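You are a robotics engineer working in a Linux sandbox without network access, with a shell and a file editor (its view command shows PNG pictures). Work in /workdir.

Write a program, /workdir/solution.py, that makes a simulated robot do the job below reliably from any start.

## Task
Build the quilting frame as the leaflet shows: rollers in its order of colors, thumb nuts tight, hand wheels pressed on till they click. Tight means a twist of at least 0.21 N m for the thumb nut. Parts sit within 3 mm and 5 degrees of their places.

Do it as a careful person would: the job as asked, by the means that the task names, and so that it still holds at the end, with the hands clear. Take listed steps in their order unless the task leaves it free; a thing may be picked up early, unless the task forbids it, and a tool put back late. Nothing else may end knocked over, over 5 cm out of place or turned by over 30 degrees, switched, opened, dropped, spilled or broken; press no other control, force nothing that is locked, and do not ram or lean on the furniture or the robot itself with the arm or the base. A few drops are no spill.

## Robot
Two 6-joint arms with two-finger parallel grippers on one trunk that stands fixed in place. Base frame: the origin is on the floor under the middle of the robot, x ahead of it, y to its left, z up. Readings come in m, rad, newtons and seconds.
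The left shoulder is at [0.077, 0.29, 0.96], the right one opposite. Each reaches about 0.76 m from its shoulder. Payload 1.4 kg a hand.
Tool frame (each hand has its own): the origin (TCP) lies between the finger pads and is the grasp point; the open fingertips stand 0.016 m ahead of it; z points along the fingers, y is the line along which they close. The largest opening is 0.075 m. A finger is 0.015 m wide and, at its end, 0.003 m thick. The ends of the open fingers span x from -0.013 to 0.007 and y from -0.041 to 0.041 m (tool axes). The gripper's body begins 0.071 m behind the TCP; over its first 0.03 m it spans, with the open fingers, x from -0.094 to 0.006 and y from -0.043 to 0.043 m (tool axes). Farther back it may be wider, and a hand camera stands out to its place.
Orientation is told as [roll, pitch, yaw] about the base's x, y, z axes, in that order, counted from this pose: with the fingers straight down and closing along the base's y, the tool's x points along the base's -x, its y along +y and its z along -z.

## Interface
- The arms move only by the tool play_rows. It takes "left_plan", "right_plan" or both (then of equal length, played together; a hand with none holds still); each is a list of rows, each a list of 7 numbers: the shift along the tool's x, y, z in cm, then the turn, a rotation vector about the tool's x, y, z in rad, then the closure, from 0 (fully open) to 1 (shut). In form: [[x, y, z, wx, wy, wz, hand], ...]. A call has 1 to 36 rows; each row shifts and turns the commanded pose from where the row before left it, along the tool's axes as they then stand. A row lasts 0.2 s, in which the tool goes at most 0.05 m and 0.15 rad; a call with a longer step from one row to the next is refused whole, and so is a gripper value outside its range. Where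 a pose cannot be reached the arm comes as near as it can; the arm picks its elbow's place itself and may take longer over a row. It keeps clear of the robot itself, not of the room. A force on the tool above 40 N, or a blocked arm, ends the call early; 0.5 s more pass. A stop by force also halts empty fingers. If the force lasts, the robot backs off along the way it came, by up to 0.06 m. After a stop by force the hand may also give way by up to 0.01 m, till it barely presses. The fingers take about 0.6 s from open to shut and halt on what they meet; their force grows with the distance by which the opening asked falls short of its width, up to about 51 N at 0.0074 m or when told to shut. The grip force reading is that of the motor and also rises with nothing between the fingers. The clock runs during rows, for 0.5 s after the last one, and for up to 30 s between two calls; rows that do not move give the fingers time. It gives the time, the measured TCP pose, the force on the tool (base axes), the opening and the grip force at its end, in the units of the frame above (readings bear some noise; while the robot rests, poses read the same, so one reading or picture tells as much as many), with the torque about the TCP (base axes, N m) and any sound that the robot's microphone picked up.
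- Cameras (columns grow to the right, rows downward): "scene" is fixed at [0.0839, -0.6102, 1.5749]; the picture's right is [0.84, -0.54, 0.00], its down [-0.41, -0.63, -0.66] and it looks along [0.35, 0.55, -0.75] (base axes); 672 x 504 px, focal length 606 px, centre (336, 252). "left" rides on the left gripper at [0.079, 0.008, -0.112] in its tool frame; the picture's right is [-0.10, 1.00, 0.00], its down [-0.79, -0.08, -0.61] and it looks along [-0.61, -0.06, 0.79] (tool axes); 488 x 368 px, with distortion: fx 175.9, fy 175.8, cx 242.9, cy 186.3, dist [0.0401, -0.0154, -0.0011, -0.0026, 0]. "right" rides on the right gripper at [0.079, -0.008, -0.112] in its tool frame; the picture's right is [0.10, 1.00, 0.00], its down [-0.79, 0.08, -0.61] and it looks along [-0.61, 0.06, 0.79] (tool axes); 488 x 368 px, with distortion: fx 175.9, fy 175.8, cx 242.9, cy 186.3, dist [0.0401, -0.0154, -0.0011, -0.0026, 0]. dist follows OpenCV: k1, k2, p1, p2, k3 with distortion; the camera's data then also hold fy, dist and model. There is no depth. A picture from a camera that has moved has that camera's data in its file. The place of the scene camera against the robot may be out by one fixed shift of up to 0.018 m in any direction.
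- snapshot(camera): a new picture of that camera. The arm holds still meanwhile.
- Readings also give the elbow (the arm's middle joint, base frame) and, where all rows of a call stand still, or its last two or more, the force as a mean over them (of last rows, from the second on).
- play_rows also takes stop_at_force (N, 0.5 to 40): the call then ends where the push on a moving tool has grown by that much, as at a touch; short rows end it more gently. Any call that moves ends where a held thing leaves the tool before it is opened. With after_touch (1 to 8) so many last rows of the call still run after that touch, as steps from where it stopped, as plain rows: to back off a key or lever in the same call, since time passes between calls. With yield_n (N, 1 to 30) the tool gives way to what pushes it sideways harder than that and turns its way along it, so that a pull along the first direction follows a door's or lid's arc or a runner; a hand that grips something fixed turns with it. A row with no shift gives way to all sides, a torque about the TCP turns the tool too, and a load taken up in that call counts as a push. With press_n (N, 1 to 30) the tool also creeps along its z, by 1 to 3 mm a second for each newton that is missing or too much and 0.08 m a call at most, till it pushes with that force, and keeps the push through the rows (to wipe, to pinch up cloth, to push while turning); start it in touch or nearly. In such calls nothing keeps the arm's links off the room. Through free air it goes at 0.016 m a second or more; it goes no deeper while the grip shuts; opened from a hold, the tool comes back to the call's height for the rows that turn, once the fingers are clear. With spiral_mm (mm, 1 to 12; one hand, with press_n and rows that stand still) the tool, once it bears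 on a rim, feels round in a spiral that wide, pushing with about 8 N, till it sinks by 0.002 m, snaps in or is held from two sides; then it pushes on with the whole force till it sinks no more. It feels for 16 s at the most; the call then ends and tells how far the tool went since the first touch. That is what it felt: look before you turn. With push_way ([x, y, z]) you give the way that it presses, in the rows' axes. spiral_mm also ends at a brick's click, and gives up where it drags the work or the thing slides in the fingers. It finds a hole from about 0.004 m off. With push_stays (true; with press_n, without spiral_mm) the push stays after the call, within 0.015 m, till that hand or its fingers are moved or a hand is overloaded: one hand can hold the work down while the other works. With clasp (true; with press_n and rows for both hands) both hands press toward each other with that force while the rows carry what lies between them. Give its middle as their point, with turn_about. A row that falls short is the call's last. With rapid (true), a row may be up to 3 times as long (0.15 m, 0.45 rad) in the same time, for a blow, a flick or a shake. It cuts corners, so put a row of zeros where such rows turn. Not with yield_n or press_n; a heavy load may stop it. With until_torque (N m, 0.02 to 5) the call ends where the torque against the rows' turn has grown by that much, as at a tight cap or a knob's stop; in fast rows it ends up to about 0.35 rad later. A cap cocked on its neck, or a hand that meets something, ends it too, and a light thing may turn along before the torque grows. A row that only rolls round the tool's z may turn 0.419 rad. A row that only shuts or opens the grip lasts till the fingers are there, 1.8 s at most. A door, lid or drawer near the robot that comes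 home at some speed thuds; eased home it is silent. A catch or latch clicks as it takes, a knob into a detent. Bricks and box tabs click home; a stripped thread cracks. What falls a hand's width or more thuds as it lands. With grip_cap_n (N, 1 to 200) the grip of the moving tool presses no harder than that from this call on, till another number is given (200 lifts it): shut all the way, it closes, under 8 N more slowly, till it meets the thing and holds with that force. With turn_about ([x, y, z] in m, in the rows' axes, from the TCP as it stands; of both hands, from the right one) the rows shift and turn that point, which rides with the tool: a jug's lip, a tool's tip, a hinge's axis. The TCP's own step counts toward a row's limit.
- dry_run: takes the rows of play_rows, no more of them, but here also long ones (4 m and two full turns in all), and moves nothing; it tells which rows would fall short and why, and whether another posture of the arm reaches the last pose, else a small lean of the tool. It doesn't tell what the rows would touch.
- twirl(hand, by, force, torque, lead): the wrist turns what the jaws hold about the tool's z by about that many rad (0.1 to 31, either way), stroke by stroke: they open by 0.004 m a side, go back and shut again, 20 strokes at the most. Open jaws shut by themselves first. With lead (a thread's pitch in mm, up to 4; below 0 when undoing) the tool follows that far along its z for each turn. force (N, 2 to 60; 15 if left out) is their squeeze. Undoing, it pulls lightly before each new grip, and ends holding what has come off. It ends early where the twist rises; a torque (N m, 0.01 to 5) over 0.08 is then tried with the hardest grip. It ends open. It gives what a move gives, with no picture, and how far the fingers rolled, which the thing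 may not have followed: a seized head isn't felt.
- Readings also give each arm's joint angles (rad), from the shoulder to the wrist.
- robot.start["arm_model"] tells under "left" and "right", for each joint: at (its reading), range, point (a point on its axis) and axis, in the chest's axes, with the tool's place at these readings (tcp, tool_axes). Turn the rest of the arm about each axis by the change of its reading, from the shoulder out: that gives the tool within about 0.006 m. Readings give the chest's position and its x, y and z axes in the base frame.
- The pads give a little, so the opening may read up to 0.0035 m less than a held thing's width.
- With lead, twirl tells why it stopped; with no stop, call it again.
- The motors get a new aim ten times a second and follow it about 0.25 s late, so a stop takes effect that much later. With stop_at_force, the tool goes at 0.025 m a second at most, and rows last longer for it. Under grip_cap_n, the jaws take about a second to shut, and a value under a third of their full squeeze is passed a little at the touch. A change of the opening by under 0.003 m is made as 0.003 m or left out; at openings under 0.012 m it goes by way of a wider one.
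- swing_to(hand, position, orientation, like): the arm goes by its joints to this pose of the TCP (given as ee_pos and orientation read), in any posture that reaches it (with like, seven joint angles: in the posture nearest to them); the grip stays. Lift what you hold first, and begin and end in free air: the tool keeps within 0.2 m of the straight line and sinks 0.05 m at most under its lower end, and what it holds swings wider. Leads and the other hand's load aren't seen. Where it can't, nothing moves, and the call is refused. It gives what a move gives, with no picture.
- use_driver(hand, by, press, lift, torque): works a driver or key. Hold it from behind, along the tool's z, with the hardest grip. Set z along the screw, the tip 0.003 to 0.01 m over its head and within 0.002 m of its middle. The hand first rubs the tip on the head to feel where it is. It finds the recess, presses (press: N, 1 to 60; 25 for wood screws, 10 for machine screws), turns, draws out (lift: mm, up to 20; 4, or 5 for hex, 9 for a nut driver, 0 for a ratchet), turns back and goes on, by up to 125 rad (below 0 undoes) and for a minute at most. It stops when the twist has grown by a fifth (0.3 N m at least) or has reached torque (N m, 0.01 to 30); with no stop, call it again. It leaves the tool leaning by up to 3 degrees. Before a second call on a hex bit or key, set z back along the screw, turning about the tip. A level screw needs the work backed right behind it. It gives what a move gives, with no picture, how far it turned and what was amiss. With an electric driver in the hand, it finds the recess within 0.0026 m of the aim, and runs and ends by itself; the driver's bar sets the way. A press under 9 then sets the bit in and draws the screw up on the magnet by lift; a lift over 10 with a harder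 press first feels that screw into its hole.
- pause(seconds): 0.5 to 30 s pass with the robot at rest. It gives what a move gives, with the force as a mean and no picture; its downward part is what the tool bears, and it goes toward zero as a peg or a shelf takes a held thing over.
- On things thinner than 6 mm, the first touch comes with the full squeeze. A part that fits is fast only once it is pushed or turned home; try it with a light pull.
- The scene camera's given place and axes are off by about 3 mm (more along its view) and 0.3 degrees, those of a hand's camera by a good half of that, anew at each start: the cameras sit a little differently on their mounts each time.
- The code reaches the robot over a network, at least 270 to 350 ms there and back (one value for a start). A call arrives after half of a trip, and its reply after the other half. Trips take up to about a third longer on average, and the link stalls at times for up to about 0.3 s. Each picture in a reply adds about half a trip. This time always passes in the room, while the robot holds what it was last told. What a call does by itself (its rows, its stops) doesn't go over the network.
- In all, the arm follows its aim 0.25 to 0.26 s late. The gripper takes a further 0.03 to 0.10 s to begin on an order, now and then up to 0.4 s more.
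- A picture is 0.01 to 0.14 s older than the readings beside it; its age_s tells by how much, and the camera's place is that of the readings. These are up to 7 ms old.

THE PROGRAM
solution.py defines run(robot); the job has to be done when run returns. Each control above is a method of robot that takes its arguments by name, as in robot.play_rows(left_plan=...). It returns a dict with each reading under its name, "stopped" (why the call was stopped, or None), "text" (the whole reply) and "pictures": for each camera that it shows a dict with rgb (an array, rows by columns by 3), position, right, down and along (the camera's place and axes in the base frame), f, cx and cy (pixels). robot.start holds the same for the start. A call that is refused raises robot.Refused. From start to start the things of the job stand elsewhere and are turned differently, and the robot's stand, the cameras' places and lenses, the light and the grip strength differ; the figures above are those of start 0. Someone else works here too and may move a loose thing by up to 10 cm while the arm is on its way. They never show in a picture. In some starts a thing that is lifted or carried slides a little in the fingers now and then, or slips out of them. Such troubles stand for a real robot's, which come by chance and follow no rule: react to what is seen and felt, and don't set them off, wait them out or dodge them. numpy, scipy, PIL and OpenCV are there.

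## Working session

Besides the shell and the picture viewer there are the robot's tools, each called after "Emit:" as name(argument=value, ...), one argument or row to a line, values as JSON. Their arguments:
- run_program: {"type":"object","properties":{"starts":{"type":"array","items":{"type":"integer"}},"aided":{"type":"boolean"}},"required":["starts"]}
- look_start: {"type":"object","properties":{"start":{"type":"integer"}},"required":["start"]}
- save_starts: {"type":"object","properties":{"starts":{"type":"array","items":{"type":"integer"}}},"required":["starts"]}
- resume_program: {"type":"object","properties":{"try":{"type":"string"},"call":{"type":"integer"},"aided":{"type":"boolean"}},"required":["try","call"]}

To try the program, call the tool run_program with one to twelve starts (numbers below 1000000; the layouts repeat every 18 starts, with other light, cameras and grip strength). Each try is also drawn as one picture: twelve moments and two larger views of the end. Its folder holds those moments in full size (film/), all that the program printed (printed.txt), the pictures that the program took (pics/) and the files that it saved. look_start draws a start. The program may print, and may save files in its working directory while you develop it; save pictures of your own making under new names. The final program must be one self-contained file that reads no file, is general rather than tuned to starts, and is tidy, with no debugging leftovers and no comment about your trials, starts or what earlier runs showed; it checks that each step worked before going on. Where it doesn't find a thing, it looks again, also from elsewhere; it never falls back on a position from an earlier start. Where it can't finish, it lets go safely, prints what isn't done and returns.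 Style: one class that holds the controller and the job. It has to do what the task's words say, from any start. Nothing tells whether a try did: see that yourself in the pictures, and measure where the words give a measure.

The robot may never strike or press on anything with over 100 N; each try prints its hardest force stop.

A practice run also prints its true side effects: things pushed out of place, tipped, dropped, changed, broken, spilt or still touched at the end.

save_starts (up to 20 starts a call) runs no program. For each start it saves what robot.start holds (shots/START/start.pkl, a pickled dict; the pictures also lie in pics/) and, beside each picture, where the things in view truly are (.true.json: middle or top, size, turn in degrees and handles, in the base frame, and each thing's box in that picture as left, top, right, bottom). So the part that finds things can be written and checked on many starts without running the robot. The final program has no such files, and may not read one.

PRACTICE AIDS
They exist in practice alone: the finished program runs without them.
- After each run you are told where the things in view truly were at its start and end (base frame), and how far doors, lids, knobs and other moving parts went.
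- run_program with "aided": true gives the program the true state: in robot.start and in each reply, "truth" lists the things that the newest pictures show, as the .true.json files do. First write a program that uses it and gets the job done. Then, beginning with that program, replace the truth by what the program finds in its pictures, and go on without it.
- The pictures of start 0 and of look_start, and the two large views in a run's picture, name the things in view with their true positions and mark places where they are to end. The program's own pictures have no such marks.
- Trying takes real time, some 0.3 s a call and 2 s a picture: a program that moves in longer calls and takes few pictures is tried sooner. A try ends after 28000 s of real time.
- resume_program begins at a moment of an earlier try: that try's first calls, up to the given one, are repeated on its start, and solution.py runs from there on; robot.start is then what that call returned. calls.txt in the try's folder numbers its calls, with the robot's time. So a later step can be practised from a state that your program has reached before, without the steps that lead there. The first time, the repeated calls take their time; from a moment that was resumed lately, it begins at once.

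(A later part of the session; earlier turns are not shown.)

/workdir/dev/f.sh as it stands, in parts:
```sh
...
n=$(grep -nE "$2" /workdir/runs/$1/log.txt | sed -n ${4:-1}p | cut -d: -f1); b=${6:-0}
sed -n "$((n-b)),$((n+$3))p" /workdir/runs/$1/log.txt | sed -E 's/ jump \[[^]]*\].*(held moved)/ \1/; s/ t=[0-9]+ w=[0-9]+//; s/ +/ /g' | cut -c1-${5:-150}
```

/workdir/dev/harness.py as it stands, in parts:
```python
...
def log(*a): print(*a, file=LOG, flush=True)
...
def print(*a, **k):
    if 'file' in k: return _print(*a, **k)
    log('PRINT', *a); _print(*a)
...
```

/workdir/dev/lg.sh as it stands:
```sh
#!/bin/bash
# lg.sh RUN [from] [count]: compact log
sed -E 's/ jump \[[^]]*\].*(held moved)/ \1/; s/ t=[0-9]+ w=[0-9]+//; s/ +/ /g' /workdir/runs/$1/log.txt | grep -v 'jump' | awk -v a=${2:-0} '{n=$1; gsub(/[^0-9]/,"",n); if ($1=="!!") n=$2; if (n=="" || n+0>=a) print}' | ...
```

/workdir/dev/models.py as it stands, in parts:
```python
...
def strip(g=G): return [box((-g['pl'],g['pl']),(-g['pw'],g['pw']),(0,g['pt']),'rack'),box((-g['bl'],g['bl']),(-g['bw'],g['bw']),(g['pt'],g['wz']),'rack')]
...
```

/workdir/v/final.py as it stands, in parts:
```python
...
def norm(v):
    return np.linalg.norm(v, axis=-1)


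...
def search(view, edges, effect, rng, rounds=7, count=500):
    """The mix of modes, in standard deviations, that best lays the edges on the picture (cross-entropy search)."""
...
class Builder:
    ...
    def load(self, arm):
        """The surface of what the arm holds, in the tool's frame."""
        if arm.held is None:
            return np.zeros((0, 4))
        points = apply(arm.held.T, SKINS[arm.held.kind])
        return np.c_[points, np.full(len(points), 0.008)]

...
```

```bash
cd /workdir; sed -n '556,780p' runs/035_start130/log.txt | sed -E 's/ jump \[[^]]*\].*(held moved)/ \1/; s/ t=[0-9]+ w=[0-9]+//; s/ +/ /g' | grep -v "steer\|jaws\|look\|truth" | cut -c1-200 | head -50; python3 -c "
import pickle,numpy as np
np.set_printoptions(precision=3,suppress=True,linewidth=200)
rec=pickle.load(open('runs/035_start130/rec.pkl','rb'))
for n,nm,kw,r in rec:
    if 642<=n<=652 or 679<=n<=692:
        if nm=='play_rows': print(n,len(kw.get('left_plan',[])),r['left_ee_pos'],r['left_joint angles'],r['left_ft_force'],r['stopped'] and r['stopped'][:30], [k for k in r if 'reach' in k or 'short' in k])
print([r for r in rec if r[0]==644][0][3]['text'][:1500])
"
```

```text
[466] CHECKPOINT k11
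[466] DRAG nut [ 0.778 -0.423 0.74 ]
[466] CHECKPOINT drag466
[466] PULL [ 0.778 -0.423 0.74 ] right stroke 0.015 tilt 70
[477] PULLED [ 0.768 -0.421 0.74 ] 0.65
[477] PULL [ 0.768 -0.421 0.74 ] right stroke 0.026 tilt 70
[488] PULLED [ 0.747 -0.418 0.74 ] 0.54
[488] PULL [ 0.747 -0.418 0.74 ] right stroke 0.026 tilt 55
[499] PULLED [ 0.726 -0.409 0.74 ] 0.55
[499] PULL [ 0.726 -0.409 0.74 ] right stroke 0.026 tilt 50
[510] PULLED [ 0.707 -0.405 0.74 ] 0.49
[510] DRAGGED True [ 0.707 -0.405 0.74 ]
[510] SLIDE (array([0.478, 0.004]), 0) [1.1]
[532] PUT nut [0.093 0.1 0.089]
[532] TAKE nut [ 0.515 -0.42 0.74 ] right merit 1.00 [-7.66 0. 19.147] w 27 tilt 50
[545] HELD nut [(11.2, array([-0.3, -0. , 0.4, -0. , -0.3, 0. ])), (8.2, array([-0.8, -0. , 0.9, -0. , -0.4, 0. ])), (8.6, array([-0.7, -0. , 0.9, -0. , -0.3, 0.1]))]
[562] SEATED nut out 0.3 match 0.75 shown 45 paint 0.91
[562] STROKES left span 120 tilt 45
[572] stroke turned 2.07 left 5.67 False [0.03, 0.27, 0.07] drag [0. 0. 0.] moved [ 0.454 -0.975 -1.905]
[578] stroke turned 2.08 left 5.34 False [-0.22, 0.16, 0.09] drag [-0.714 0.215 0. ] moved [ 2.219 -0.204 0.186]
[584] stroke turned 2.06 left 5.01 False [0.05, 0.18, 0.07] drag [-4.264 -1.632 0. ] moved [-1.433 2.823 0.299]
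[590] stroke turned 2.06 left 4.68 False [0.01, 0.06, 0.1] drag [-5. -5. 0.] moved [-2.795 -1.234 -0.862]
[596] stroke turned 2.06 left 4.36 False [0.13, 0.53, 0.13] drag [-5. -5. 0.] moved [-0.186 -3.401 0.017]
[602] stroke turned 2.06 left 4.03 False [0.0, 0.47, 0.12] drag [-5. -5. 0.] moved [-0.166 -2.676 -0.41 ]
[608] stroke turned 2.05 left 3.70 False [0.37, 0.92, 0.11] drag [-5. -5. 0.] moved [ 1.25 -3.326 1.158]
[614] stroke turned 2.06 left 3.37 False [-0.18, 0.15, 0.1] drag [-5. -5. 0.] moved [-2.291 1.08 -1.807]
[620] stroke turned 2.07 left 3.05 False [-0.21, 0.35, 0.13] drag [-5. -5. 0.] moved [-5.628 -1.821 -3.794]
[626] stroke turned 2.07 left 2.72 False [0.22, 0.54, 0.09] drag [-5. -5. 0.] moved [-5.518 -0.129 -4.547]
[632] stroke turned 2.07 left 2.39 False [0.04, 0.05, 0.11] drag [-5. -5. 0.] moved [-10.636 1.271 -16.619]
[638] stroke turned 2.06 left 2.06 False [-0.12, 0.19, 0.04] drag [-5. -5. 0.] moved [-10.184 0.772 -14.241]
[644] stroke turned 2.07 left 1.73 False [0.14, 0.0, 0.11] drag [-5. -5. 0.] moved [-20.74 5.114 -17.693]
[650] stroke turned 2.06 left 1.40 False [-0.17, 0.28, 0.1] drag [-5. -5. 0.] moved [-25.093 3.788 -19.102]
[656] stroke turned 2.07 left 1.07 False [0.02, 0.06, 0.1] drag [-5. -5. 0.] moved [-22.48 5.032 -16.093]
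[662] stroke turned 2.08 left 0.74 False [0.06, 0.08, 0.1] drag [-5. -5. 0.] moved [-25.048 4.856 -19.304]
[668] stroke turned 2.07 left 0.41 False [-0.14, 0.25, 0.07] drag [-5. -5. 0.] moved [-24.652 3.589 -17.912]
[674] stroke turned 2.07 left 0.08 False [-0.06, 0.3, 0.05] drag [-5. -5. 0.] moved [-30.388 5.555 -17.168]
[680] stroke turned 2.05 left -0.24 False [0.24, 0.59, 0.12] drag [-5. -5. 0.] moved [-38.844 12.465 -3.275]
[684] FRAME DOUBT 145.29097502958598
 !! 685 play_rows stopped in row 3 (left hand): the force on the tool passed its limit at 41 N (the readings are from after the stop); the commanded pose is now the measured one {}
PRINT Mishap: the left hand did not get through: stopped in row 3 (left hand): the force on the tool passed its limit at 41 N (the readings are from after the stop); the commanded pose is now the meas
 !! 686 play_rows stopped in row 3 (left hand): the force on the tool passed its limit at 47 N (the readings are from after the stop); the commanded pose is now the measured one {}
PRINT Mishap: an arm did not get through: stopped in row 3 (left hand): the force on the tool passed its limit at 47 N (the readings are from after the stop); the commanded pose is now the measured on
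 !! 687 play_rows stopped in row 3 (left hand): the force on the tool passed its limit at 40 N (the readings are from after the stop); the commanded pose is now the measured one {}
PRINT Mishap: an arm did not get through: stopped in row 3 (left hand): the force on the tool passed its limit at 40 N (the readings are from after the stop); the commanded pose is now the measured on
 !! 688 play_rows stopped in row 3 (left hand): the force on the tool passed its limit at 40 N (the readings are from after the stop); the commanded pose is now the measured one {}
PRINT Mishap: an arm did not get through: stopped in row 3 (left hand): the force on the tool passed its limit at 40 N (the readings are from after the stop); the commanded pose is now the measured on
 !! 689 play_rows stopped in row 3 (left hand): the force on the tool passed its limit at 42 N (the readings are from after the stop); the commanded pose is now the measured one {}
PRINT Mishap: an arm did not get through: stopped in row 3 (left hand): the force on the tool passed its limit at 42 N (the readings are from after the stop); the commanded pose is now the measured on
 !! 690 play_rows stopped in row 3 (left hand): the force on the tool passed its limit at 57 N (the readings are from after the stop); the commanded pose is now the measured one {}
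PRINT Mishap: an arm did not get through: stopped in row 3 (left hand): the force on the tool passed its limit at 57 N (the readings are from after the stop); the commanded pose is now the measured on
642 7 [0.6015, 0.1279, 0.8447] [0.436, 1.051, 0.0, 0.866, 0.824, 2.218, 0.897] [-8.2, 4.7, 0.5] None []
643 3 [0.6017, 0.13, 0.8446] [0.436, 1.047, 0.0, 0.874, 0.817, 2.227, 0.894] [3.5, -3.9, 5.1] None []
644 18 [0.5891, 0.1389, 0.8315] [0.148, 1.33, 0.0, 0.351, 1.299, 0.84, -1.203] [5.5, -0.8, -8.7] None []
645 3 [0.5979, 0.1327, 0.8496] [0.15, 1.321, 0.0, 0.309, 1.297, 0.806, -1.225] [0.5, -1.0, 1.6] None []
646 18 [0.6052, 0.1274, 0.8467] [0.431, 1.047, 0.0, 0.867, 0.806, 2.206, 0.881] [-8.4, 5.4, 0.3] None []
648 5 [0.6044, 0.1273, 0.8475] [0.433, 1.049, 0.0, 0.86, 0.813, 2.21, 0.878] [-8.2, 5.2, 0.2] None []
649 3 [0.6048, 0.1294, 0.8478] [0.433, 1.037, 0.0, 0.888, 0.787, 2.22, 0.859] [6.2, -4.4, 3.3] None []
650 18 [0.5875, 0.1375, 0.8336] [0.148, 1.353, 0.0, 0.297, 1.339, 0.826, -1.22] [3.7, -0.1, -7.1] None []
651 3 [0.5931, 0.1347, 0.8431] [0.147, 1.339, 0.0, 0.298, 1.325, 0.801, -1.255] [3.5, 1.0, -0.8] None []
652 18 [0.6073, 0.128, 0.8458] [0.426, 1.033, 0.0, 0.899, 0.764, 2.192, 0.852] [-8.5, 4.2, 0.0] None []
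679 3 [0.6275, 0.1198, 0.8405] [0.422, 1.138, 0.0, 0.728, 0.782, 2.162, 0.749] [6.1, -3.5, 4.4] None []
680 35 [0.5977, 0.1391, 0.8424] [0.143, 1.332, 0.0, 0.309, 1.323, 0.819, -1.34] [1.2, 2.8, 4.5] None []
681 3 [0.5862, 0.1288, 0.8425] [0.152, 1.328, 0.0, 0.33, 1.356, 0.768, -1.382] [-0.7, 0.4, 1.9] None []
682 18 [0.6331, 0.127, 0.844] [0.414, 1.475, 0.0, 0.028, 1.178, 2.185, 0.723] [6.5, -1.4, 4.0] None []
685 17 [0.5992, 0.1589, 0.7686] [0.429, 1.517, 0.0, 0.258, 1.14, 2.335, 0.644] [-24.9, -1.1, 17.0] stopped in row 3 (left hand):  []
686 6 [0.6074, 0.1556, 0.7818] [0.436, 1.515, 0.0, 0.223, 1.127, 2.36, 0.606] [2.2, -15.8, 19.8] stopped in row 3 (left hand):  []
687 6 [0.6069, 0.1576, 0.7811] [0.449, 1.518, 0.0, 0.244, 1.103, 2.414, 0.555] [-12.5, -15.0, 32.3] stopped in row 3 (left hand):  []
688 6 [0.6091, 0.1594, 0.7893] [0.461, 1.531, 0.0, 0.22, 1.1, 2.482, 0.525] [1.9, -15.3, 26.8] stopped in row 3 (left hand):  []
689 6 [0.6007, 0.1631, 0.776] [0.463, 1.553, 0.0, 0.232, 1.117, 2.491, 0.517] [-6.2, -5.7, 6.9] stopped in row 3 (left hand):  []
690 6 [0.6062, 0.1617, 0.7868] [0.469, 1.543, 0.0, 0.23, 1.093, 2.525, 0.492] [-1.9, -13.2, 11.2] stopped in row 3 (left hand):  []
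691 6 [0.6038, 0.1641, 0.7823] [0.476, 1.552, 0.0, 0.251, 1.073, 2.564, 0.456] [-17.9, -9.4, 28.4] stopped in row 2 (left hand):  []
692 6 [0.6033, 0.1638, 0.7841] [0.483, 1.557, 0.0, 0.246, 1.072, 2.588, 0.438] [-20.0, -8.4, 26.1] stopped in row 4 (left hand):  []
t: 1447.4
left_ee_pos: [0.5891, 0.1389, 0.8315]
left_orientation: [-0.117, -0.738, -1.368]
left_ft_force: [5.5, -0.8, -8.7]
left_wrist_torque: [0.14, 0.0, 0.11]
left_opening: 0.0266
left_gripper_force: 58.3
left_joint angles: [0.148, 1.33, 0.0, 0.351, 1.299, 0.84, -1.203]
left_elbow: [0.333, 0.2588, 1.0232]
right_ee_pos: [0.2823, -0.2953, 0.9785]
right_orientation: [0.035, -0.22, -0.021]
right_ft_force: [-0.6, -0.2, -0.6]
right_wrist_torque: [0.01, -0.02, 0.03]
right_opening: 0.0364
right_gripper_force: 0.0
right_joint angles: [-0.005, -0.229, 0.0, 2.018, 1.131, 1.539, 0.016]
right_elbow: [0.0201, -0.3001, 1.217]
left joints allow a turn about the tool's z of: [0.0, 0.0]
chest position: [0.0001, -0.0001, 0.9601]
chest axes: [[1.0, 0.0, -0.0001], [0.0, 1.0, 0.0], [0.0001, 0.0, 1.0]]
```

```bash
cd /workdir; cat src/d_reach.py; sed -n 75,144p src/a_geo.py
```

```text
# ---------------------------------------------------------------- grasps and free space

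def grasps(width, height, ahead, places=(0,), flips=(0,), tilts=(0, 55), within=np.eye(4), widest=STROKE, sink=0, back=0):
    """Tool poses in a thing's frame: the fingers cross its middle plane at the height and reach ahead beyond that.

    They open no wider than widest, hold the thing nearer to their back edge by back, and go down by sink at the
    last, onto what the thing lies on.
    """
    return [(within @ pointing((x, 0, height(tilt)), flip, tilt) @ shift(-back, 0, ahead - FINGERTIP),
             width, widest, sink, 0.25 * min(tilt ** 2, 1) + 4 * abs(x) + 200 * sink)
            for x, flip, tilt in itertools.product(places, flips, np.arange(tilts[0], tilts[1] + 1, 5) * DEG)]


def low_grasps(width, floor, ahead, **more):
    """Grasps whose lowest corner stays at the floor height."""
    return grasps(width, lambda tilt: floor + ahead * np.cos(tilt) + 0.007 * abs(np.sin(tilt)), ahead, **more)


def grasp_table(rows):
    fields = [("pose", float, (4, 4))] + [(name, float) for name in ("width", "widest", "sink", "cost")]
    return np.array(rows, fields).view(np.recarray)


def make_grasps():
    """For each part its usual grasps, and those with the further ones that take it when it has fallen over."""
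    either = dict(flips=(0, np.pi))
    usual = {
        "cheek": grasps(0.02, lambda tilt: 0.036, 0.012, places=(-0.03, 0, 0.03)),
        "rail": low_grasps(0.02, 0.003, 0.006, places=(-0.04, -0.02, 0, 0.02, 0.04), tilts=(0, 45)),
        "washer": [row for tilt in range(0, 56, 5) for row in
                   grasps(0.022, lambda _: 0.001, 0.0045, tilts=(tilt, tilt), back=0.003 * np.sin(tilt * DEG))],
        "nut": low_grasps(0.0266, 0.0035, 0.006),
        "wheel": low_grasps(0.0306, 0.003, 0.005, tilts=(-30, 55)),
    }
    for tilt in (0, 10, 20, 30, 40, 50, 55):
        corner = shift(max(0.007 * np.cos(tilt * DEG) - MM / np.tan(max(tilt, 1) * DEG), 0), 0, 0)
        usual["washer"] += low_grasps(0.022, 0.002, 0, tilts=(tilt, tilt), within=corner, sink=0.004)
    for color in COLORS:
        usual[color] = grasps(0.025, lambda tilt: 0, 0.006, places=(-0.04, -0.02, 0, 0.02, 0.04), tilts=(0, 45), **either)
    further = {
        "cheek": low_grasps(CHEEK_HEIGHT, 0.003, 0.006, places=both(0.029), tilts=(0, 45), **either,
                            within=inv(LIES["cheek"][1]) @ shift(0, -CHEEK_HEIGHT / 2, 0)),
        "rail": low_grasps(RAIL_HEIGHT, 0.0115, 0.004, places=(-0.03, 0, 0.03), tilts=(0, 25), **either,
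                           within=inv(LIES["rail"][1]) @ shift(0, -RAIL_HEIGHT / 2, 0)),
    }
    for x in both(0.029):
        tooth = shift(x, 0, 0) @ turn(Z, 90 * DEG)
        further["cheek"] += low_grasps(0.0448, 0.0445, 0.004, tilts=(-50, 80), within=tooth, widest=0.0535)
    for kind, width in (("nut", 0.0266), ("wheel", 0.0306)):
        further[kind] = [row for within in (np.eye(4), inv(LIES[kind][-1]))
                         for row in low_grasps(width, 0.003, 0.005, tilts=(-90, 90), within=within)]
    return ({kind: grasp_table(rows) for kind, rows in usual.items()},
            {kind: grasp_table(rows + further.get(kind, [])) for kind, rows in usual.items()})


def jaws_for(grasp, spare):
    return np.minimum(grasp.width + 2 * spare, grasp.widest)


FINGERTIP = 0.016
GRASPS, ALL_GRASPS = make_grasps()
TWINS = {"cheek": turn(Z, np.array([0, np.pi])), "rail": turn(Z, np.array([0, np.pi])),
         **dict.fromkeys(ROUND, turn(Z, np.arange(0, 360, 10) * DEG)),
         **dict.fromkeys(COLORS, turn(X, np.arange(-50, 51, 10) * DEG))}
# How a fallen part may be laid down besides upright: its roll as it is let go, and the roll at which it comes to rest.
DROPS = {"cheek": [(90, 90)], "rail": [(45, 0), (90, 90)], **dict.fromkeys(("nut", "wheel"), [(20, 0), (90, 90), (105, 90)])}


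def padded(solids, step, margin):
    """Surface points, each with the distance that it likes to keep from other things."""
    points = skin(solids, step)
    return np.c_[points, np.full(len(points), margin)]


def tip_poses(tilts, rolls):
    """Tool poses in which the lowest edge of the shut fingers lies at the origin."""
    poses = np.array([pointing((0, 0, 0), 0, tilt * DEG) @ turn(Z, roll * DEG) for tilt in tilts for roll in rolls])
    corners = list(itertools.product((-0.006, 0.007), both(0.003), [FINGERTIP]))
    poses[:, :3, 3] -= [tips[tips[:, 2] < tips[:, 2].min() + MM].mean(0) for tips in apply(poses, corners)]
    return poses


FINGER_SKINS = {side: np.vstack([padded(solids[:1], 0.005, 0.005), padded(solids[1:], 0.011, 0.009)])
                for side, solids in FINGERS.items()}
HAND_SKIN = np.vstack([padded(PALM, 0.013, 0.012), padded(LENS, 0.008, 0.01)])
HAND_CORNERS = np.vstack([PALM[0].corners, LENS[0].corners])
LIMB_SKINS = {i: padded(solids, 0.035, 0.025) for i, solids in LIMBS.items()}
HOOKS, BACKING = tip_poses(range(0, 71, 5), (-90, 0, 90)), tip_poses(range(-30, 46, 5), (0,))
ELBOW_ROOM = np.array([0.2, 0.2, 0.35, 0.15, 0.2, 0.15])


def clearance(points, bodies, most=0.04):
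    """The distance of each point from the table's plane and the nearest body; never overrated."""
    distance = np.minimum(points[:, 2] - TABLE, most)
    low = np.flatnonzero(points[:, 2] < TABLE + 0.15)
    for T, solids in bodies:
        corners = apply(T, np.vstack([solid.corners for solid in solids]))
        first, last = corners.min(0) - most, corners.max(0) + most
        near = low if last[2] < TABLE + 0.15 else np.arange(len(points))
        for k in (Y, X, Z):
            near = near[np.abs(points[near, k] - (first[k] + last[k]) / 2) < (last[k] - first[k]) / 2]
        local = apply(inv(T), points[near])
        for solid in solids:
            close = norm(local - solid.centre) < solid.radius + most
            depth = (local[close] @ solid.planes[:, :3].T + solid.planes[:, 3]).max(1)
            distance[near[close]] = np.minimum(distance[near[close]], depth)
    return distance


def room(root, angles, opening, bodies, load=np.zeros((0, 4)), extra=0):
    """For each posture, the least distance of arm and load from the bodies, as a share of the distance liked."""
    frames = links(root, angles)
    parts = [(frames[-1], np.vstack([HAND_SKIN, load]))] + [(frames[i], points) for i, points in LIMB_SKINS.items()]
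    for side, points in FINGER_SKINS.items():
        parts.append((frames[-1].copy(), points))
        parts[-1][0][:, :3, 3] += side / 2 * np.reshape(opening, (-1, 1)) * frames[-1][:, :3, Y]
    points = np.concatenate([apply(T, part[:, :3]) for T, part in parts], 1)
    liked = np.concatenate([part[:, 3] for _, part in parts]) + extra
    return (clearance(points.reshape(-1, 3), bodies).reshape(len(angles), -1) / liked).min(1)


def limits(arm):
    """The readings between which both the joints themselves and their readings stay in range."""
    return JOINT_LOW - np.minimum(arm.joints.T, 0), JOINT_HIGH - np.maximum(arm.joints.T, 0)


def comfort(arm, angles):
    """How far the postures keep from the joints' limits, as a share of what is liked."""
    low, high = limits(arm)
    return (np.minimum(angles - low, high - angles) / ELBOW_ROOM).min(-1)


def levers(root, angles, point, force, torque=0):
    """The torque that each joint gives for a force at a point and a torque, for one posture or many."""
    return np.stack([np.sum((np.cross(point - F[..., :3, 3], force) + torque) * F[..., :3, k], -1)
                     for F, k in zip(links(root, angles), JOINT_AXES)], -1)


def longest_run(good):
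    """The length and first index of the longest run of true values round a circle."""
    lengths = [np.argmin(np.r_[np.roll(good, -i), False]) for i in range(len(good))]
    return max(lengths), int(np.argmax(lengths))


HOVER, LOW_HOVER = 0.07, 0.035
GRASP_GAP, RELEASE_GAP, TURNING_GAP = 0.007, 0.005, 0.016
# The ways past obstacles: the hand's least height, how far it is drawn in, and how far it is led aside.
DETOURS = [(0, 0, 0), (0.15, 0, 0), (0.19, 0, 0), (0.19, 0.05, 0), (0.23, 0.05, 0), (0.23, 0.12, 0), (0.28, 0.16, 0),
           (0.19, 0, 0.07), (0.19, 0, -0.07)]
UP, RIGHT = np.array([0.0, 0, 1]), np.array([0.0, -1, 0])


# ---------------------------------------------------------------- the job

INVENTORY = ({"base": 1}, {"leaflet": 1, "orange": 1, "blue": 1, "cheek": 2, "rail": 2},
             {"cradle": 1, "white": 1, "strip": 1, "wheel": 3, "nut": 4, "washer": 4})
SWEEPS = ((0.19, (-20, 15, -20, 20, -15, 10)), (0.12, (20, -20, 20, -15, 25, -20, 30)), (0.26, (0, -40, 40, -40, 0, 30)))
PARTS = ("base", "cheek", *COLORS, "rail", "washer", "nut", "wheel")
HOLDERS = {"washer": ("strip", (0.11, 0.008), [shift(x, 0, RIB_TOP) for x in (-0.081, -0.027, 0.027, 0.081)]),
           "white": ("cradle", (0.03, 0.07), [shift(0, y, CRADLE_AXIS) for y in SLOTS])}
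CHEEK_TOP = BOARD_TOP + CHEEK_HEIGHT
RAIL_TOP = CHEEK_TOP + RAIL_HEIGHT
FLOORS = (0, BOARD_TOP, CHEEK_TOP, RAIL_TOP)
AXLE_HEIGHT = CHEEK_TOP - NOTCH_DEPTH + JOURNAL
STUDS = list(itertools.product((STUD_X, -STUD_X), (STUD_Y, -STUD_Y)))
THREAD, PITCH, TIGHT = 0.006, 0.001, 0.21
BORE = 0.014
MISSES = ((0, 0), (1, 0), (-1, 0), (0, 1), (0, -1), (2, 0), (-2, 0), (1, -1), (-1, 1), (1, 1), (-1, -1))


def fitting(kind, seat, entry, steps, short=0, way=UP):
    """A part's seat on the base and the poses that lead there.

    The part meets the frame at the distance entry along the way, and is let go short of the seat. Each step is that
    distance, a shift to the left (all in mm) and a roll in degrees that lifts the part's left end.
    """
    def pose(out, aside=0, roll=0):
        return nudge(seat, np.r_[(out * way - aside * RIGHT) * MM, roll * DEG, 0, 0])

    first = np.atleast_1d(steps[0])
    return Bag(kind=kind, seat=seat, way=way, goal=pose(short), rest=pose(short * (kind == "nut")),
               entry=entry * MM, rise=(entry - short + 20) * MM * way,
               approach=[pose(first[0] + out, *first[1:]) for out in (15, 7, 3)],
               steps=[pose(*np.atleast_1d(step)) for step in steps], thing=None, done=False)


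def make_stages(colors):
    """The leaflet's steps; those of one stage are done with the frame at one stand.

    A roller dips its left end between the cheeks and slides up to the left one, so that its right end clears too.
    A rail leans outward on its studs to pass the ends of the rollers.
    """
    cheeks = [fitting("cheek", shift(0, y, BOARD_TOP), 87, [92, 89, 86, 83, 79, 70, 50, 30, 12, 4, -1])
              for y in (STUD_Y, -STUD_Y)]
    rollers = [fitting(color, shift(x, 0, AXLE_HEIGHT) @ turn(Z, 90 * DEG), 18,
                       [(26, -3, -3), (22, -3, -3), (18, -3, -3), (14, -3, -3), (14, 3, -3), (10, 3, -2), (5, 0, -1), (1, -1), (-1, -1)])
               for color, x in zip(colors, NOTCHES)]
    rails = [fitting("rail", shift(0, side * STUD_Y, CHEEK_TOP), 32,
                     [37, 34, 31, 28, 24, *((out, 4.5 * side) for out in (14, 7, 2, -1.5)), -1.5]) for side in (1, -1)]
    washers = [fitting("washer", shift(x, y, RAIL_TOP), 18, [23, 20, 17, 14, 11, 8], short=8) for x, y in STUDS]
    nuts = [fitting("nut", shift(x, y, RAIL_TOP + WASHER_HEIGHT), 16, [21, 18, 15, 12, 8, 4], short=6) for x, y in STUDS]
    wheels = [fitting("wheel", shift(x, LONG_END + BORE, AXLE_HEIGHT) @ turn(X, 90 * DEG), 14, [18, 15, 13, 10, 7, 3], way=RIGHT)
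              for x in NOTCHES[::-1]]
    return [cheeks, rollers, rails + washers, nuts[::2], nuts[1::2], wheels]


    d = gap(B, A)
    return np.array([nudge(A, d * (i + 1) / count) for i in range(count)])


def heading(T):
    return np.arctan2(T[1, 0], T[0, 0])


def spread(mm, degrees):
    """Standard deviations of a pose; each argument is one number or three."""
    return np.r_[np.ones(3) * mm * MM, np.ones(3) * degrees * DEG]


# ---------------------------------------------------------------- arms

DOWN = turn(Y, np.pi)
SHOULDER = {"left": shift(0.06, 0.3, 0), "right": shift(0.06, -0.3, 0)}
UPPER_ARM, FOREARM, WRIST, HAND = 0.264, (0.245, 0, 0.06), 0.074, (-0.044, 0, -0.1663)
JOINT_AXES = (Z, Y, Y, Y, X, Z)
JOINT_LOW = np.array([-2.583, -1.535, -1.14, -3.106, -1.535, -2.059])
JOINT_HIGH = np.array([2.583, 2.059, 1.483, -0.05, 1.535, 2.059])
BACKLASH = np.array([0.13, 0.05, 0.02, 0.02, 0.06, 0.08]) * DEG
WRIST_SAG = np.array([0, 0, 0, 0.3, 0.8, 0]) * DEG
FRICTION = np.array([0.001, 0.005, 0.003, 0.01, 0.008, 0.01])
STIFFNESS = np.array([350, 350, 350, 40, 30, 10])
STROKE = 0.075


def links(root, angles):
    """The frames of the six joints and of the tool, for one posture or many."""
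    steps = ((0, 0, 0), (0.02, 0, 0), (0, 0, UPPER_ARM), FOREARM, (0, 0, -WRIST), (0, 0, 0))
    frames = [root]
    for i, (axis, step) in enumerate(zip(JOINT_AXES, steps)):
        frames.append(frames[-1] @ shift(*step) @ turn(axis, angles[..., i]))
    return frames[1:] + [frames[-1] @ shift(*HAND) @ DOWN]


def posture(root, T, straightest=-np.pi):
    """The joint angles for tool poses; a pose out of reach gives an elbow past its limit, or the straightest asked."""
    W = inv(root) @ T @ DOWN @ inv(shift(*HAND))
    swing = np.arctan2(W[..., 1, 3], W[..., 0, 3])
    M = turn(Z, -swing) @ W
    pitch = np.arctan2(M[..., 0, 2], M[..., 2, 2])
    out, up = M[..., 0, 3] + WRIST * np.sin(pitch) - 0.02, M[..., 2, 3] + WRIST * np.cos(pitch)
    d, a, b, crook = np.hypot(out, up), UPPER_ARM, norm(FOREARM), np.arctan2(FOREARM[0], FOREARM[2])
    elbow = np.maximum(np.arccos(np.clip((d * d - a * a - b * b) / (2 * a * b), -1, 1)) - crook, straightest)
    shoulder = np.arctan2(out, up) - np.arctan2(b * np.sin(elbow + crook), a + b * np.cos(elbow + crook))
    lean, roll = np.arcsin(np.clip(-M[..., 1, 2], -1, 1)), np.arctan2(M[..., 1, 0], M[..., 1, 1])
    return np.stack([swing, shoulder, elbow, pitch - shoulder - elbow, lean, roll], -1)


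def droop(root, angles):
    """How far the hand's weight bends the wrist joints."""
    frames = links(root, angles)
    mass = (frames[-1] @ (-0.04, 0, -0.11, 1))[..., :3]
    torque = [np.sum(np.cross(mass - F[..., :3, 3], (0, 0, -8.8)) * F[..., :3, k], -1)
              for F, k in zip(frames, JOINT_AXES)]
    return WRIST_SAG * np.stack(torque, -1)


def along_pads(T, way):
    """The direction nearest to the way in which the open fingers of a tool pose slip on or off a thing."""
    return unit(way - T[:3, Y] * (T[:3, Y] @ way))


def pointing(position, yaw, tilt):
    """A tool pose with the fingers tipped forward from straight down."""
    return shift(*position) @ turn(Z, yaw) @ turn(Y, -tilt) @ DOWN
```

```bash
cd /workdir; cat > dev/q63.py <<'E'
import re,sys,glob,numpy as np
for f in sorted(glob.glob('runs/03[45]_start*/log.txt')):
    out=[];cur=None
    for l in open(f):
        if 'STROKES' in l:
            cur=dict(h=re.sub(r'.*STROKES ','',l.strip()),p=[],m=[]); out.append(cur)
        elif cur and 'truth base' in l and cur['h'] and not cur.get('end'):
            m=re.search(r'yaw (\S+) \[([^\]]*)\]',l); cur['p'].append([float(x) for x in m[2].split(',')][:2]+[float(m[1])])
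        elif cur and 'stroke turned' in l:
            cur['m'].append([float(x) for x in re.search(r'moved \[([^\]]*)\]',l)[1].split()])
        elif cur and 'CHECKPOINT' in l: cur['end']=1
    s=''
    for c in out:
        if len(c['p'])>1 and c['m']:
            p=np.array(c['p']); d=(p-p[0])*[1e3,1e3,1]; k=np.hypot(d[:,0],d[:,1]).argmax()
            s+=' | %s%s/%s n%d (%.0f,%.0f,%.0f°) m%.0f'%(c['h'][0],c['h'].split()[2],c['h'].split()[4],len(c['m']),*d[k],np.linalg.norm(c['m'],axis=1).max())
    print(f[14:17],int(f[14:17])%18,s)
E
python3 dev/q63.py; grep -n "truth base" runs/035_start130/log.txt | tail -22 | cut -c1-130 | head -14; grep -n "def tighten" -A12 dev/harness.py | head -40
```

```text
109 1  | l120/40 n20 (10,20,-4°) m16 | l230/0 n11 (2,2,-1°) m3 | r120/40 n20 (-2,-5,-1°) m4 | r220/0 n12 (1,-2,1°) m3
110 2  | l110/40 n22 (3,12,-0°) m6 | l220/0 n11 (1,1,-1°) m3 | r140/20 n17 (-2,-2,-1°) m5 | r230/0 n11 (-1,1,-0°) m3
112 4  | l120/40 n20 (2,8,0°) m5 | l220/0 n12 (1,2,-0°) m3 | r140/35 n17 (-2,-2,-1°) m5 | r230/0 n11 (-1,0,0°) m3
113 5  | l110/40 n22 (10,18,-3°) m5 | l230/0 n11 (2,2,-1°) m4 | r150/25 n16 (-1,-3,-0°) m4 | r220/0 n11 (-1,0,-0°) m3
114 6 
115 7  | l120/45 n20 (11,17,-4°) m8 | l230/0 n11 (0,-1,0°) m2 | r150/25 n16 (2,-1,0°) m4 | r230/0 n11 (1,0,0°) m4
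118 10  | l120/35 n20 (3,6,-0°) m6 | l220/0 n12 (1,3,-1°) m3 | r150/20 n16 (-1,-2,-0°) m5 | r230/0 n11 (-1,1,-0°) m2
119 11  | r220/5 n11 (0,3,1°) m3 | r230/0 n11 (0,1,0°) m2 | r220/0 n11 (1,-6,1°) m3 | r240/0 n11 (0,-1,0°) m3
121 13  | l130/40 n18 (7,13,-2°) m4 | l230/0 n11 (2,2,-1°) m3 | r120/30 n20 (-1,-4,-1°) m4 | r230/0 n11 (1,-1,0°) m6
122 14  | l120/40 n20 (9,29,-3°) m27 | l230/0 n11 (-3,-1,2°) m3 | r120/40 n21 (8,-2,1°) m15 | r220/0 n11 (4,-14,-7°) m3
124 16  | l110/40 n22 (2,10,0°) m5 | l230/0 n11 (1,1,-1°) m3 | r110/35 n22 (-1,-8,-1°) m7
125 17  | l110/40 n22 (18,41,-6°) m22 | l220/0 n11 (1,6,-0°) m3 | r150/20 n16 (-2,-6,-2°) m7 | r220/0 n12 (-1,2,-1°) m3
126 0  | l110/45 n22 (10,34,-1°) m11 | l220/0 n12 (5,2,-2°) m4 | r140/30 n17 (1,1,0°) m3 | r230/0 n11 (-1,-1,0°) m3
127 1  | l120/40 n20 (3,15,-1°) m5 | l220/0 n12 (2,2,-1°) m5 | r130/40 n18 (0,-7,0°) m5 | r230/0 n11 (-1,1,-0°) m3
128 2  | l110/40 n22 (4,5,-1°) m6 | l220/0 n11 (1,2,-1°) m6 | r130/35 n18 (-1,-4,-0°) m3 | r230/0 n11 (-1,0,0°) m3
129 3  | l130/40 n18 (10,14,-4°) m31 | l230/0 n11 (2,2,-1°) m3 | r160/20 n16 (-2,0,-1°) m5 | r220/0 n11 (0,-1,0°) m3
130 4  | l120/45 n19 (38,34,-11°) m41
131 5  | l110/40 n22 (-1,11,2°) m6 | l220/0 n12 (2,1,-1°) m3 | r150/25 n16 (-1,-3,-0°) m4 | r230/0 n11 (0,-1,0°) m3
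132 6 
133 7  | l120/45 n20 (14,14,-6°) m7 | l230/0 n11 (1,2,-1°) m3 | r150/30 n16 (-2,-3,-1°) m4 | r230/0 n11 (1,-1,0°) m4
134 8  | l110/40 n22 (1,4,0°) m6 | l220/0 n11 (1,1,-0°) m3 | r130/35 n18 (-3,-4,-1°) m7 | r220/0 n11 (1,1,-0°) m2
135 9 
136 10  | l110/35 n23 (1,5,0°) m5 | l230/0 n11 (2,1,-1°) m3 | r140/20 n17 (0,-1,-0°) m4 | r230/0 n11 (-1,0,0°) m3
137 11 
285:[241 t=572 w=915]   truth base belief-true [ 0.4 -3.2  0. ] yaw -10.0 [0.5, -0.016, 0.792] -100.0 0 [0.74, 0.845]
336:[287 t=669 w=1031]   truth base belief-true [ 1.7 -2.   0. ] yaw -9.5 [0.5, -0.016, 0.792] -100.0 0 [0.74, 0.845]
605:[532 t=1175 w=1792]   truth base belief-true [ 0.3 -2.5  0.1] yaw 0.1 [0.483, 0.003, 0.792] -90.0 0 [0.74, 0.845]
646:[570 t=1261 w=1897]   truth base belief-true [ 0.4 -2.7  0.1] yaw 0.0 [0.483, 0.003, 0.792] -90.0 0 [0.74, 0.845]
652:[576 t=1276 w=1933]   truth base belief-true [-0.1 -2.6  0.1] yaw -0.2 [0.484, 0.003, 0.792] -90.0 0 [0.74, 0.845]
658:[582 t=1291 w=1976]   truth base belief-true [ 0.5 -2.5  0.1] yaw -1.2 [0.486, 0.007, 0.792] -91.0 0 [0.74, 0.845]
664:[588 t=1306 w=2016]   truth base belief-true [ 0.9 -2.5  0.1] yaw -0.8 [0.487, 0.012, 0.792] -91.0 0 [0.74, 0.845]
670:[594 t=1321 w=2054]   truth base belief-true [ 0.6 -3.   0.1] yaw -0.4 [0.487, 0.014, 0.792] -91.0 0 [0.74, 0.845]
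676:[600 t=1336 w=2095]   truth base belief-true [ 0.1 -2.8  0.1] yaw -1.1 [0.489, 0.016, 0.792] -91.0 0 [0.74, 0.845]
682:[606 t=1351 w=2134]   truth base belief-true [-0.2 -2.9  0.1] yaw -1.4 [0.49, 0.018, 0.792] -92.0 0 [0.74, 0.845]
688:[612 t=1366 w=2180]   truth base belief-true [-0.5 -3.   0.1] yaw -2.7 [0.493, 0.021, 0.792] -93.0 0 [0.74, 0.845]
694:[618 t=1381 w=2227]   truth base belief-true [-0.3 -4.2  0.1] yaw -2.7 [0.494, 0.025, 0.792] -93.0 0 [0.74, 0.845]
700:[624 t=1395 w=2269]   truth base belief-true [ 0.3 -3.6  0.1] yaw -2.7 [0.494, 0.026, 0.792] -93.0 0 [0.74, 0.845]
706:[630 t=1410 w=2315]   truth base belief-true [ 0.5 -2.1  0.1] yaw -3.7 [0.496, 0.028, 0.793] -93.0 0 [0.74, 0.847]
```

```bash
cd /workdir; python3 -c "
import pickle,numpy as np
np.set_printoptions(precision=3,suppress=True,linewidth=200)
rec={r[0]:r for r in pickle.load(open('runs/035_start130/rec.pkl','rb'))}
for s in (572,584,602,620,626,632,638,644):
    for n in (s-1,s,s+1):
        _,nm,kw,r=rec[n]
        print(n,len(kw.get('left_plan',[])),r['t'],r['left_ee_pos'],r['left_orientation'],r['left_joint angles'],r['left_ft_force'],r['left_opening'])
    print()
print(np.array(rec[644][2]['left_plan'])[[0,5,10,15,16]], {k:v for k,v in rec[644][2].items() if k!='left_plan'})
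print(rec[1][3].keys())
import json
"; python3 - <<'E'
import pickle
s=pickle.load(open('/workdir/shots/4/start.pkl','rb'))
for j in s['arm_model']['left']['joints'] if isinstance(s['arm_model']['left'],dict) and 'joints' in s['arm_model']['left'] else [s['arm_model']['left']]: print(j)
E
grep -n "SLIDE\|STROKES" runs/035_start130/log.txt
```

```text
571 3 1262.9 [0.5741, 0.1039, 0.8518] [0.056, -0.749, 0.653] [0.506, 1.042, 0.0, 0.843, 0.963, 2.272, 1.073] [-1.5, 0.4, 2.5] 0.0263
572 18 1267.3 [0.5789, 0.1113, 0.8539] [-0.072, -0.792, -1.333] [0.195, 1.025, 0.0, 0.887, 0.909, 0.831, -1.042] [-7.1, -0.1, -0.3] 0.0263
573 3 1269.0 [0.5794, 0.1115, 0.8534] [-0.052, -0.792, -1.366] [0.195, 1.03, 0.0, 0.878, 0.92, 0.829, -1.068] [-8.8, 0.5, 0.0] 0.0583

583 3 1292.5 [0.5773, 0.1055, 0.8435] [0.066, -0.742, 0.616] [0.497, 1.047, 0.0, 0.866, 0.918, 2.257, 1.028] [0.8, -1.1, -0.6] 0.027
584 18 1296.9 [0.5823, 0.1194, 0.8467] [-0.049, -0.759, -1.366] [0.188, 1.058, 0.0, 0.836, 0.955, 0.859, -1.087] [-7.8, 0.8, -0.7] 0.027
585 3 1298.5 [0.582, 0.1155, 0.8501] [-0.047, -0.786, -1.388] [0.188, 1.059, 0.0, 0.831, 0.958, 0.831, -1.103] [-6.5, 0.7, -1.0] 0.059

601 3 1337.5 [0.5812, 0.1133, 0.8461] [0.063, -0.744, 0.618] [0.482, 1.031, 0.0, 0.887, 0.894, 2.253, 1.007] [7.8, -5.0, -0.7] 0.0266
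602 18 1341.9 [0.5857, 0.1209, 0.8486] [-0.047, -0.768, -1.361] [0.183, 1.066, 0.0, 0.819, 0.958, 0.85, -1.086] [-6.6, 0.7, 0.1] 0.0266
603 3 1343.6 [0.5835, 0.1182, 0.8497] [-0.04, -0.782, -1.393] [0.185, 1.066, 0.0, 0.815, 0.97, 0.834, -1.112] [-7.4, 1.0, 0.4] 0.0587

619 3 1382.3 [0.5886, 0.1191, 0.8466] [0.058, -0.747, 0.595] [0.464, 1.026, 0.0, 0.902, 0.848, 2.239, 0.955] [-4.4, 3.7, -0.2] 0.0259
620 18 1386.8 [0.5893, 0.1258, 0.8467] [-0.084, -0.763, -1.372] [0.169, 1.19, 0.0, 0.576, 1.141, 0.834, -1.145] [2.5, -0.2, -2.4] 0.0256
621 3 1388.4 [0.593, 0.1235, 0.8503] [-0.044, -0.785, -1.419] [0.169, 1.182, 0.0, 0.586, 1.121, 0.817, -1.168] [1.4, -0.8, -0.1] 0.0583

625 3 1397.2 [0.5883, 0.1209, 0.8435] [0.061, -0.742, 0.593] [0.461, 1.025, 0.0, 0.915, 0.838, 2.234, 0.951] [-8.8, 5.8, -1.1] 0.0266
626 18 1401.7 [0.5907, 0.1291, 0.8438] [-0.072, -0.752, -1.384] [0.168, 1.197, 0.0, 0.571, 1.145, 0.843, -1.159] [8.5, -1.3, 0.5] 0.0263
627 3 1403.3 [0.5931, 0.1246, 0.8493] [-0.051, -0.789, -1.416] [0.166, 1.194, 0.0, 0.567, 1.136, 0.812, -1.173] [-1.8, 0.0, 0.4] 0.0583

631 3 1412.1 [0.5922, 0.1233, 0.8464] [0.063, -0.738, 0.572] [0.452, 1.026, 0.0, 0.902, 0.831, 2.224, 0.918] [-8.9, 5.0, -0.5] 0.0266
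632 18 1416.6 [0.5895, 0.1327, 0.835] [-0.105, -0.738, -1.381] [0.162, 1.321, 0.0, 0.353, 1.29, 0.845, -1.192] [3.0, -1.2, -7.5] 0.0266
633 3 1418.3 [0.5964, 0.1271, 0.8483] [-0.044, -0.782, -1.445] [0.161, 1.306, 0.0, 0.344, 1.272, 0.812, -1.215] [5.2, -0.4, -0.2] 0.0587

637 3 1427.4 [0.5938, 0.1291, 0.8447] [0.061, -0.743, 0.597] [0.442, 1.031, 0.0, 0.897, 0.838, 2.232, 0.934] [-5.7, 2.2, 1.2] 0.0248
638 18 1431.8 [0.5913, 0.1381, 0.8356] [-0.113, -0.742, -1.346] [0.15, 1.279, 0.0, 0.436, 1.236, 0.841, -1.166] [-1.0, 0.6, -7.3] 0.0248
639 3 1433.5 [0.5943, 0.1349, 0.8449] [-0.082, -0.775, -1.387] [0.148, 1.272, 0.0, 0.426, 1.237, 0.813, -1.19] [6.2, -0.7, -0.1] 0.059

643 3 1442.9 [0.6017, 0.13, 0.8446] [0.065, -0.752, 0.571] [0.436, 1.047, 0.0, 0.874, 0.817, 2.227, 0.894] [3.5, -3.9, 5.1] 0.0266
644 18 1447.4 [0.5891, 0.1389, 0.8315] [-0.117, -0.738, -1.368] [0.148, 1.33, 0.0, 0.351, 1.299, 0.84, -1.203] [5.5, -0.8, -8.7] 0.0266
645 3 1449.1 [0.5979, 0.1327, 0.8496] [-0.041, -0.787, -1.445] [0.15, 1.321, 0.0, 0.309, 1.297, 0.806, -1.225] [0.5, -1.0, 1.6] 0.0587

[[ 0.019  0.223 -0.102  0.087  0.007  0.082  1.   ]
 [ 0.017  0.032 -0.001  0.088 -0.001  0.087  1.   ]
 [-0.033  0.019 -0.028  0.088 -0.002  0.086  1.   ]
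 [-0.096  0.029 -0.035  0.086 -0.002  0.085  1.   ]
 [ 0.155 -0.518 -0.08   0.086 -0.002  0.085  1.   ]] {'until_torque': 0.357}
dict_keys(['stopped', 'text', 'taken', 'truth'])
{'at': [0.53529, 0.26843, 0.0, 1.43833, 1.42716, 1.56294, 0.5243], 'range': [[-2.58309, 3.01942], [-1.53589, 2.05949], [0.0, 0.0], [0.03491, 3.05433], [-1.53589, 1.53589], [0.03491, 3.10669], [-2.05949, 2.05949]], 'point': [[0.06, 0.3, -0.0409], [0.0772, 0.2898, 0.0], [0.0772, 0.2898, 0.0], [0.1374, 0.2541, 0.2546], [0.3532, 0.1261, 0.2808], [0.3876, 0.1057, 0.2071], [0.3538, 0.1254, 0.1715]], 'axis': [[0.0, 0.0, -1.0], [0.5101, 0.8601, 0.0], [0.0, 0.0, 0.0], [0.5101, 0.8601, 0.0], [0.5101, 0.8601, 0.0], [0.8601, -0.5101, 0.0078], [-0.0027, 0.0107, 0.9999]], 'slides': [False, False, False, False, False, False, False], 'tcp': [0.3101, 0.1245, 0.0404], 'tool_axes': [[-0.9999, 0.011, -0.0028], [0.0111, 0.9999, -0.0107], [0.0027, -0.0107, -0.9999]]}
123:[87 t=220 w=479] SLIDE (array([ 0.508, -0.036]), -18) [0.45]
258:[205 t=480 w=792] SLIDE (array([ 0.493, -0.016]), -9) [0.51]
590:[510 t=1123 w=1695] SLIDE (array([0.478, 0.004]), 0) [1.1]
640:[562 t=1238 w=1882] STROKES left span 120 tilt 45
```

```bash
cd /workdir; cat runs/035_start135/printed.txt | cut -c1-200 | head -12; dev/lg.sh 035_start135 10 46 170; ls runs/035_start135/film runs/035_start135/pics | tr '\n' ' '
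```

```text
Mishap: an arm did not get through: stopped in row 31 (right hand): the held thing left the tool; the commanded pose is now the measured one.
Mishap: the cheek lies where no hand can take it.
Mishap: the cheek lies where no hand can take it.
Mishap: the cheek lies where no hand can take it.
Mishap: the cheek lies where no hand can take it.
Mishap: the cheek lies where no hand can take it.
Mishap: the cheek lies where no hand can take it.
Giving up: the cheek lies where no hand can take it.
Not done: cheek, cheek, orange, white, blue, rail, rail, washer, washer, washer, washer, nut, nut, nut, nut, wheel, wheel, wheel.
CK None
[16] TABLE 497 0.0 0.3590000000000002
[16] TABLE 558 0.0 0.3590000000000002
[16] TABLE 543 0.0 0.3590000000000002
[16] LEAFLET (0.07146351989551598, ('orange', 'white', 'blue')) (0.4691019196087263, ('orange', 'blue', 'white'))
[16] lost ['leaflet']
[16] CHECKPOINT survey
[16] PUT cheek [0. 0.1 0.018]
[16] TAKE cheek [ 0.483 -0.249 0.74 ] right merit 0.78 [-3.064 0. 38.571] w 20 tilt 50
[21] steer r err [-0.9 -1. -0.1 -0.2 0.4 0.2] F [-0.4, -0.9, 3.3] z 74.5
[23] steer r err [-0.4 0.2 0.7 -0. 0.3 0.1] F [-0.6, 0.0, 2.9] z 57.4
[24] steer r err [-1.1 -0.1 0.2 0.1 0. -0.1] F [-0.9, 0.7, 3.0] z 38.8
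[25] jaws [('r', 0, 0.0196, 55.8)]
[27] look 27 right held moved [ 0.128 -0.001 -0.217 0.039 -0.174 -0.125]
[27] truth cheek belief-true [-2.1 2.5 2.1] yaw -1.6 [0.481, -0.251, 0.833] -91.0 1 [0.804, 0.862]
 !! 28 play_rows stopped in row 31 (right hand): the held thing left the tool; the commanded pose is now the measured one {}
PRINT Mishap: an arm did not get through: stopped in row 31 (right hand): the held thing left the tool; the commanded pose is now the measured one.
[30] jaws [('r', 0.01, 0.01, 0.0)]
[31] CHECKPOINT lost31
[43] CLOSELY cheek [0.563 0.075 0.768] [0. 1. 0.002] 0.62 first 0.62 shown 409
[43] FIND cheek (array([0.563, 0.075, 0.768]), array([0. , 1. , 0.002])) ['0.62/0.89', '0.49/0.77', '0.31/0.53', '0.36/0.52']
[43] truth cheek belief-true [-0. 29.5 10.3] yaw -1.2 [0.563, 0.046, 0.768] -99.0 90 [0.758, 0.778]
[43] PUT cheek [0. 0.1 0.018]
[43] DRAG cheek [0.563 0.075 0.768]
[43] CHECKPOINT drag43
[43] truth cheek belief-true [-0. 29.5 10.3] yaw -1.2 [0.563, 0.046, 0.768] -99.0 90 [0.758, 0.778]
[43] DRAGGED False [0.563 0.075 0.768]
[43] truth cheek belief-true [-0. 29.5 10.3] yaw -1.2 [0.563, 0.046, 0.768] -99.0 90 [0.758, 0.778]
PRINT Mishap: the cheek lies where no hand can take it.
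[43] PUT cheek [0. 0.1 0.018]
[43] DRAG cheek [0.563 0.075 0.768]
[43] CHECKPOINT drag43
[43] truth cheek belief-true [-0. 29.5 10.3] yaw -1.2 [0.563, 0.046, 0.768] -99.0 90 [0.758, 0.778]
[43] DRAGGED False [0.563 0.075 0.768]
[43] truth cheek belief-true [-0. 29.5 10.3] yaw -1.2 [0.563, 0.046, 0.768] -99.0 90 [0.758, 0.778]
PRINT Mishap: the cheek lies where no hand can take it.
[43] PUT cheek [0. 0.1 0.018]
[43] DRAG cheek [0.563 0.075 0.768]
[43] CHECKPOINT drag43
[43] truth cheek belief-true [-0. 29.5 10.3] yaw -1.2 [0.563, 0.046, 0.768] -99.0 90 [0.758, 0.778]
[43] DRAGGED False [0.563 0.075 0.768]
[43] truth cheek belief-true [-0. 29.5 10.3] yaw -1.2 [0.563, 0.046, 0.768] -99.0 90 [0.758, 0.778]
PRINT Mishap: the cheek lies where no hand can take it.
[43] PUT cheek [0. 0.1 0.018]
[43] DRAG cheek [0.563 0.075 0.768]
[43] CHECKPOINT drag43
runs/035_start135/film: 00_0s.png 01_10s.png 02_18s.png 03_30s.png 04_38s.png 05_79s.png 06_84s.png 07_104s.png 08_126s.png 09_153s.png 10_159s.png 11_195s.png  runs/035_start135/pics: 000_left.json 000_left.png 000_right.json 000_right.png 000_scene.json 000_scene.png 001_scene.json 001_scene.png 005_right.json 005_right.png 007_right.json 007_right.png 010_right.json 010_right.png 014_left.json 014_left.png 017_left.json 017_left.png 020_left.json 020_left.png 021_scene.json 021_scene.png 026_right.json 026_right.png 030_right.json 030_right.png 036_right.json 036_right.png 045_left.json 045_left.png 048_left.json 048_left.png 050_scene.json 050_scene.png 053_left.json 053_left.png 055_left.json 055_left.png 056_scene.json 056_scene.png 
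```

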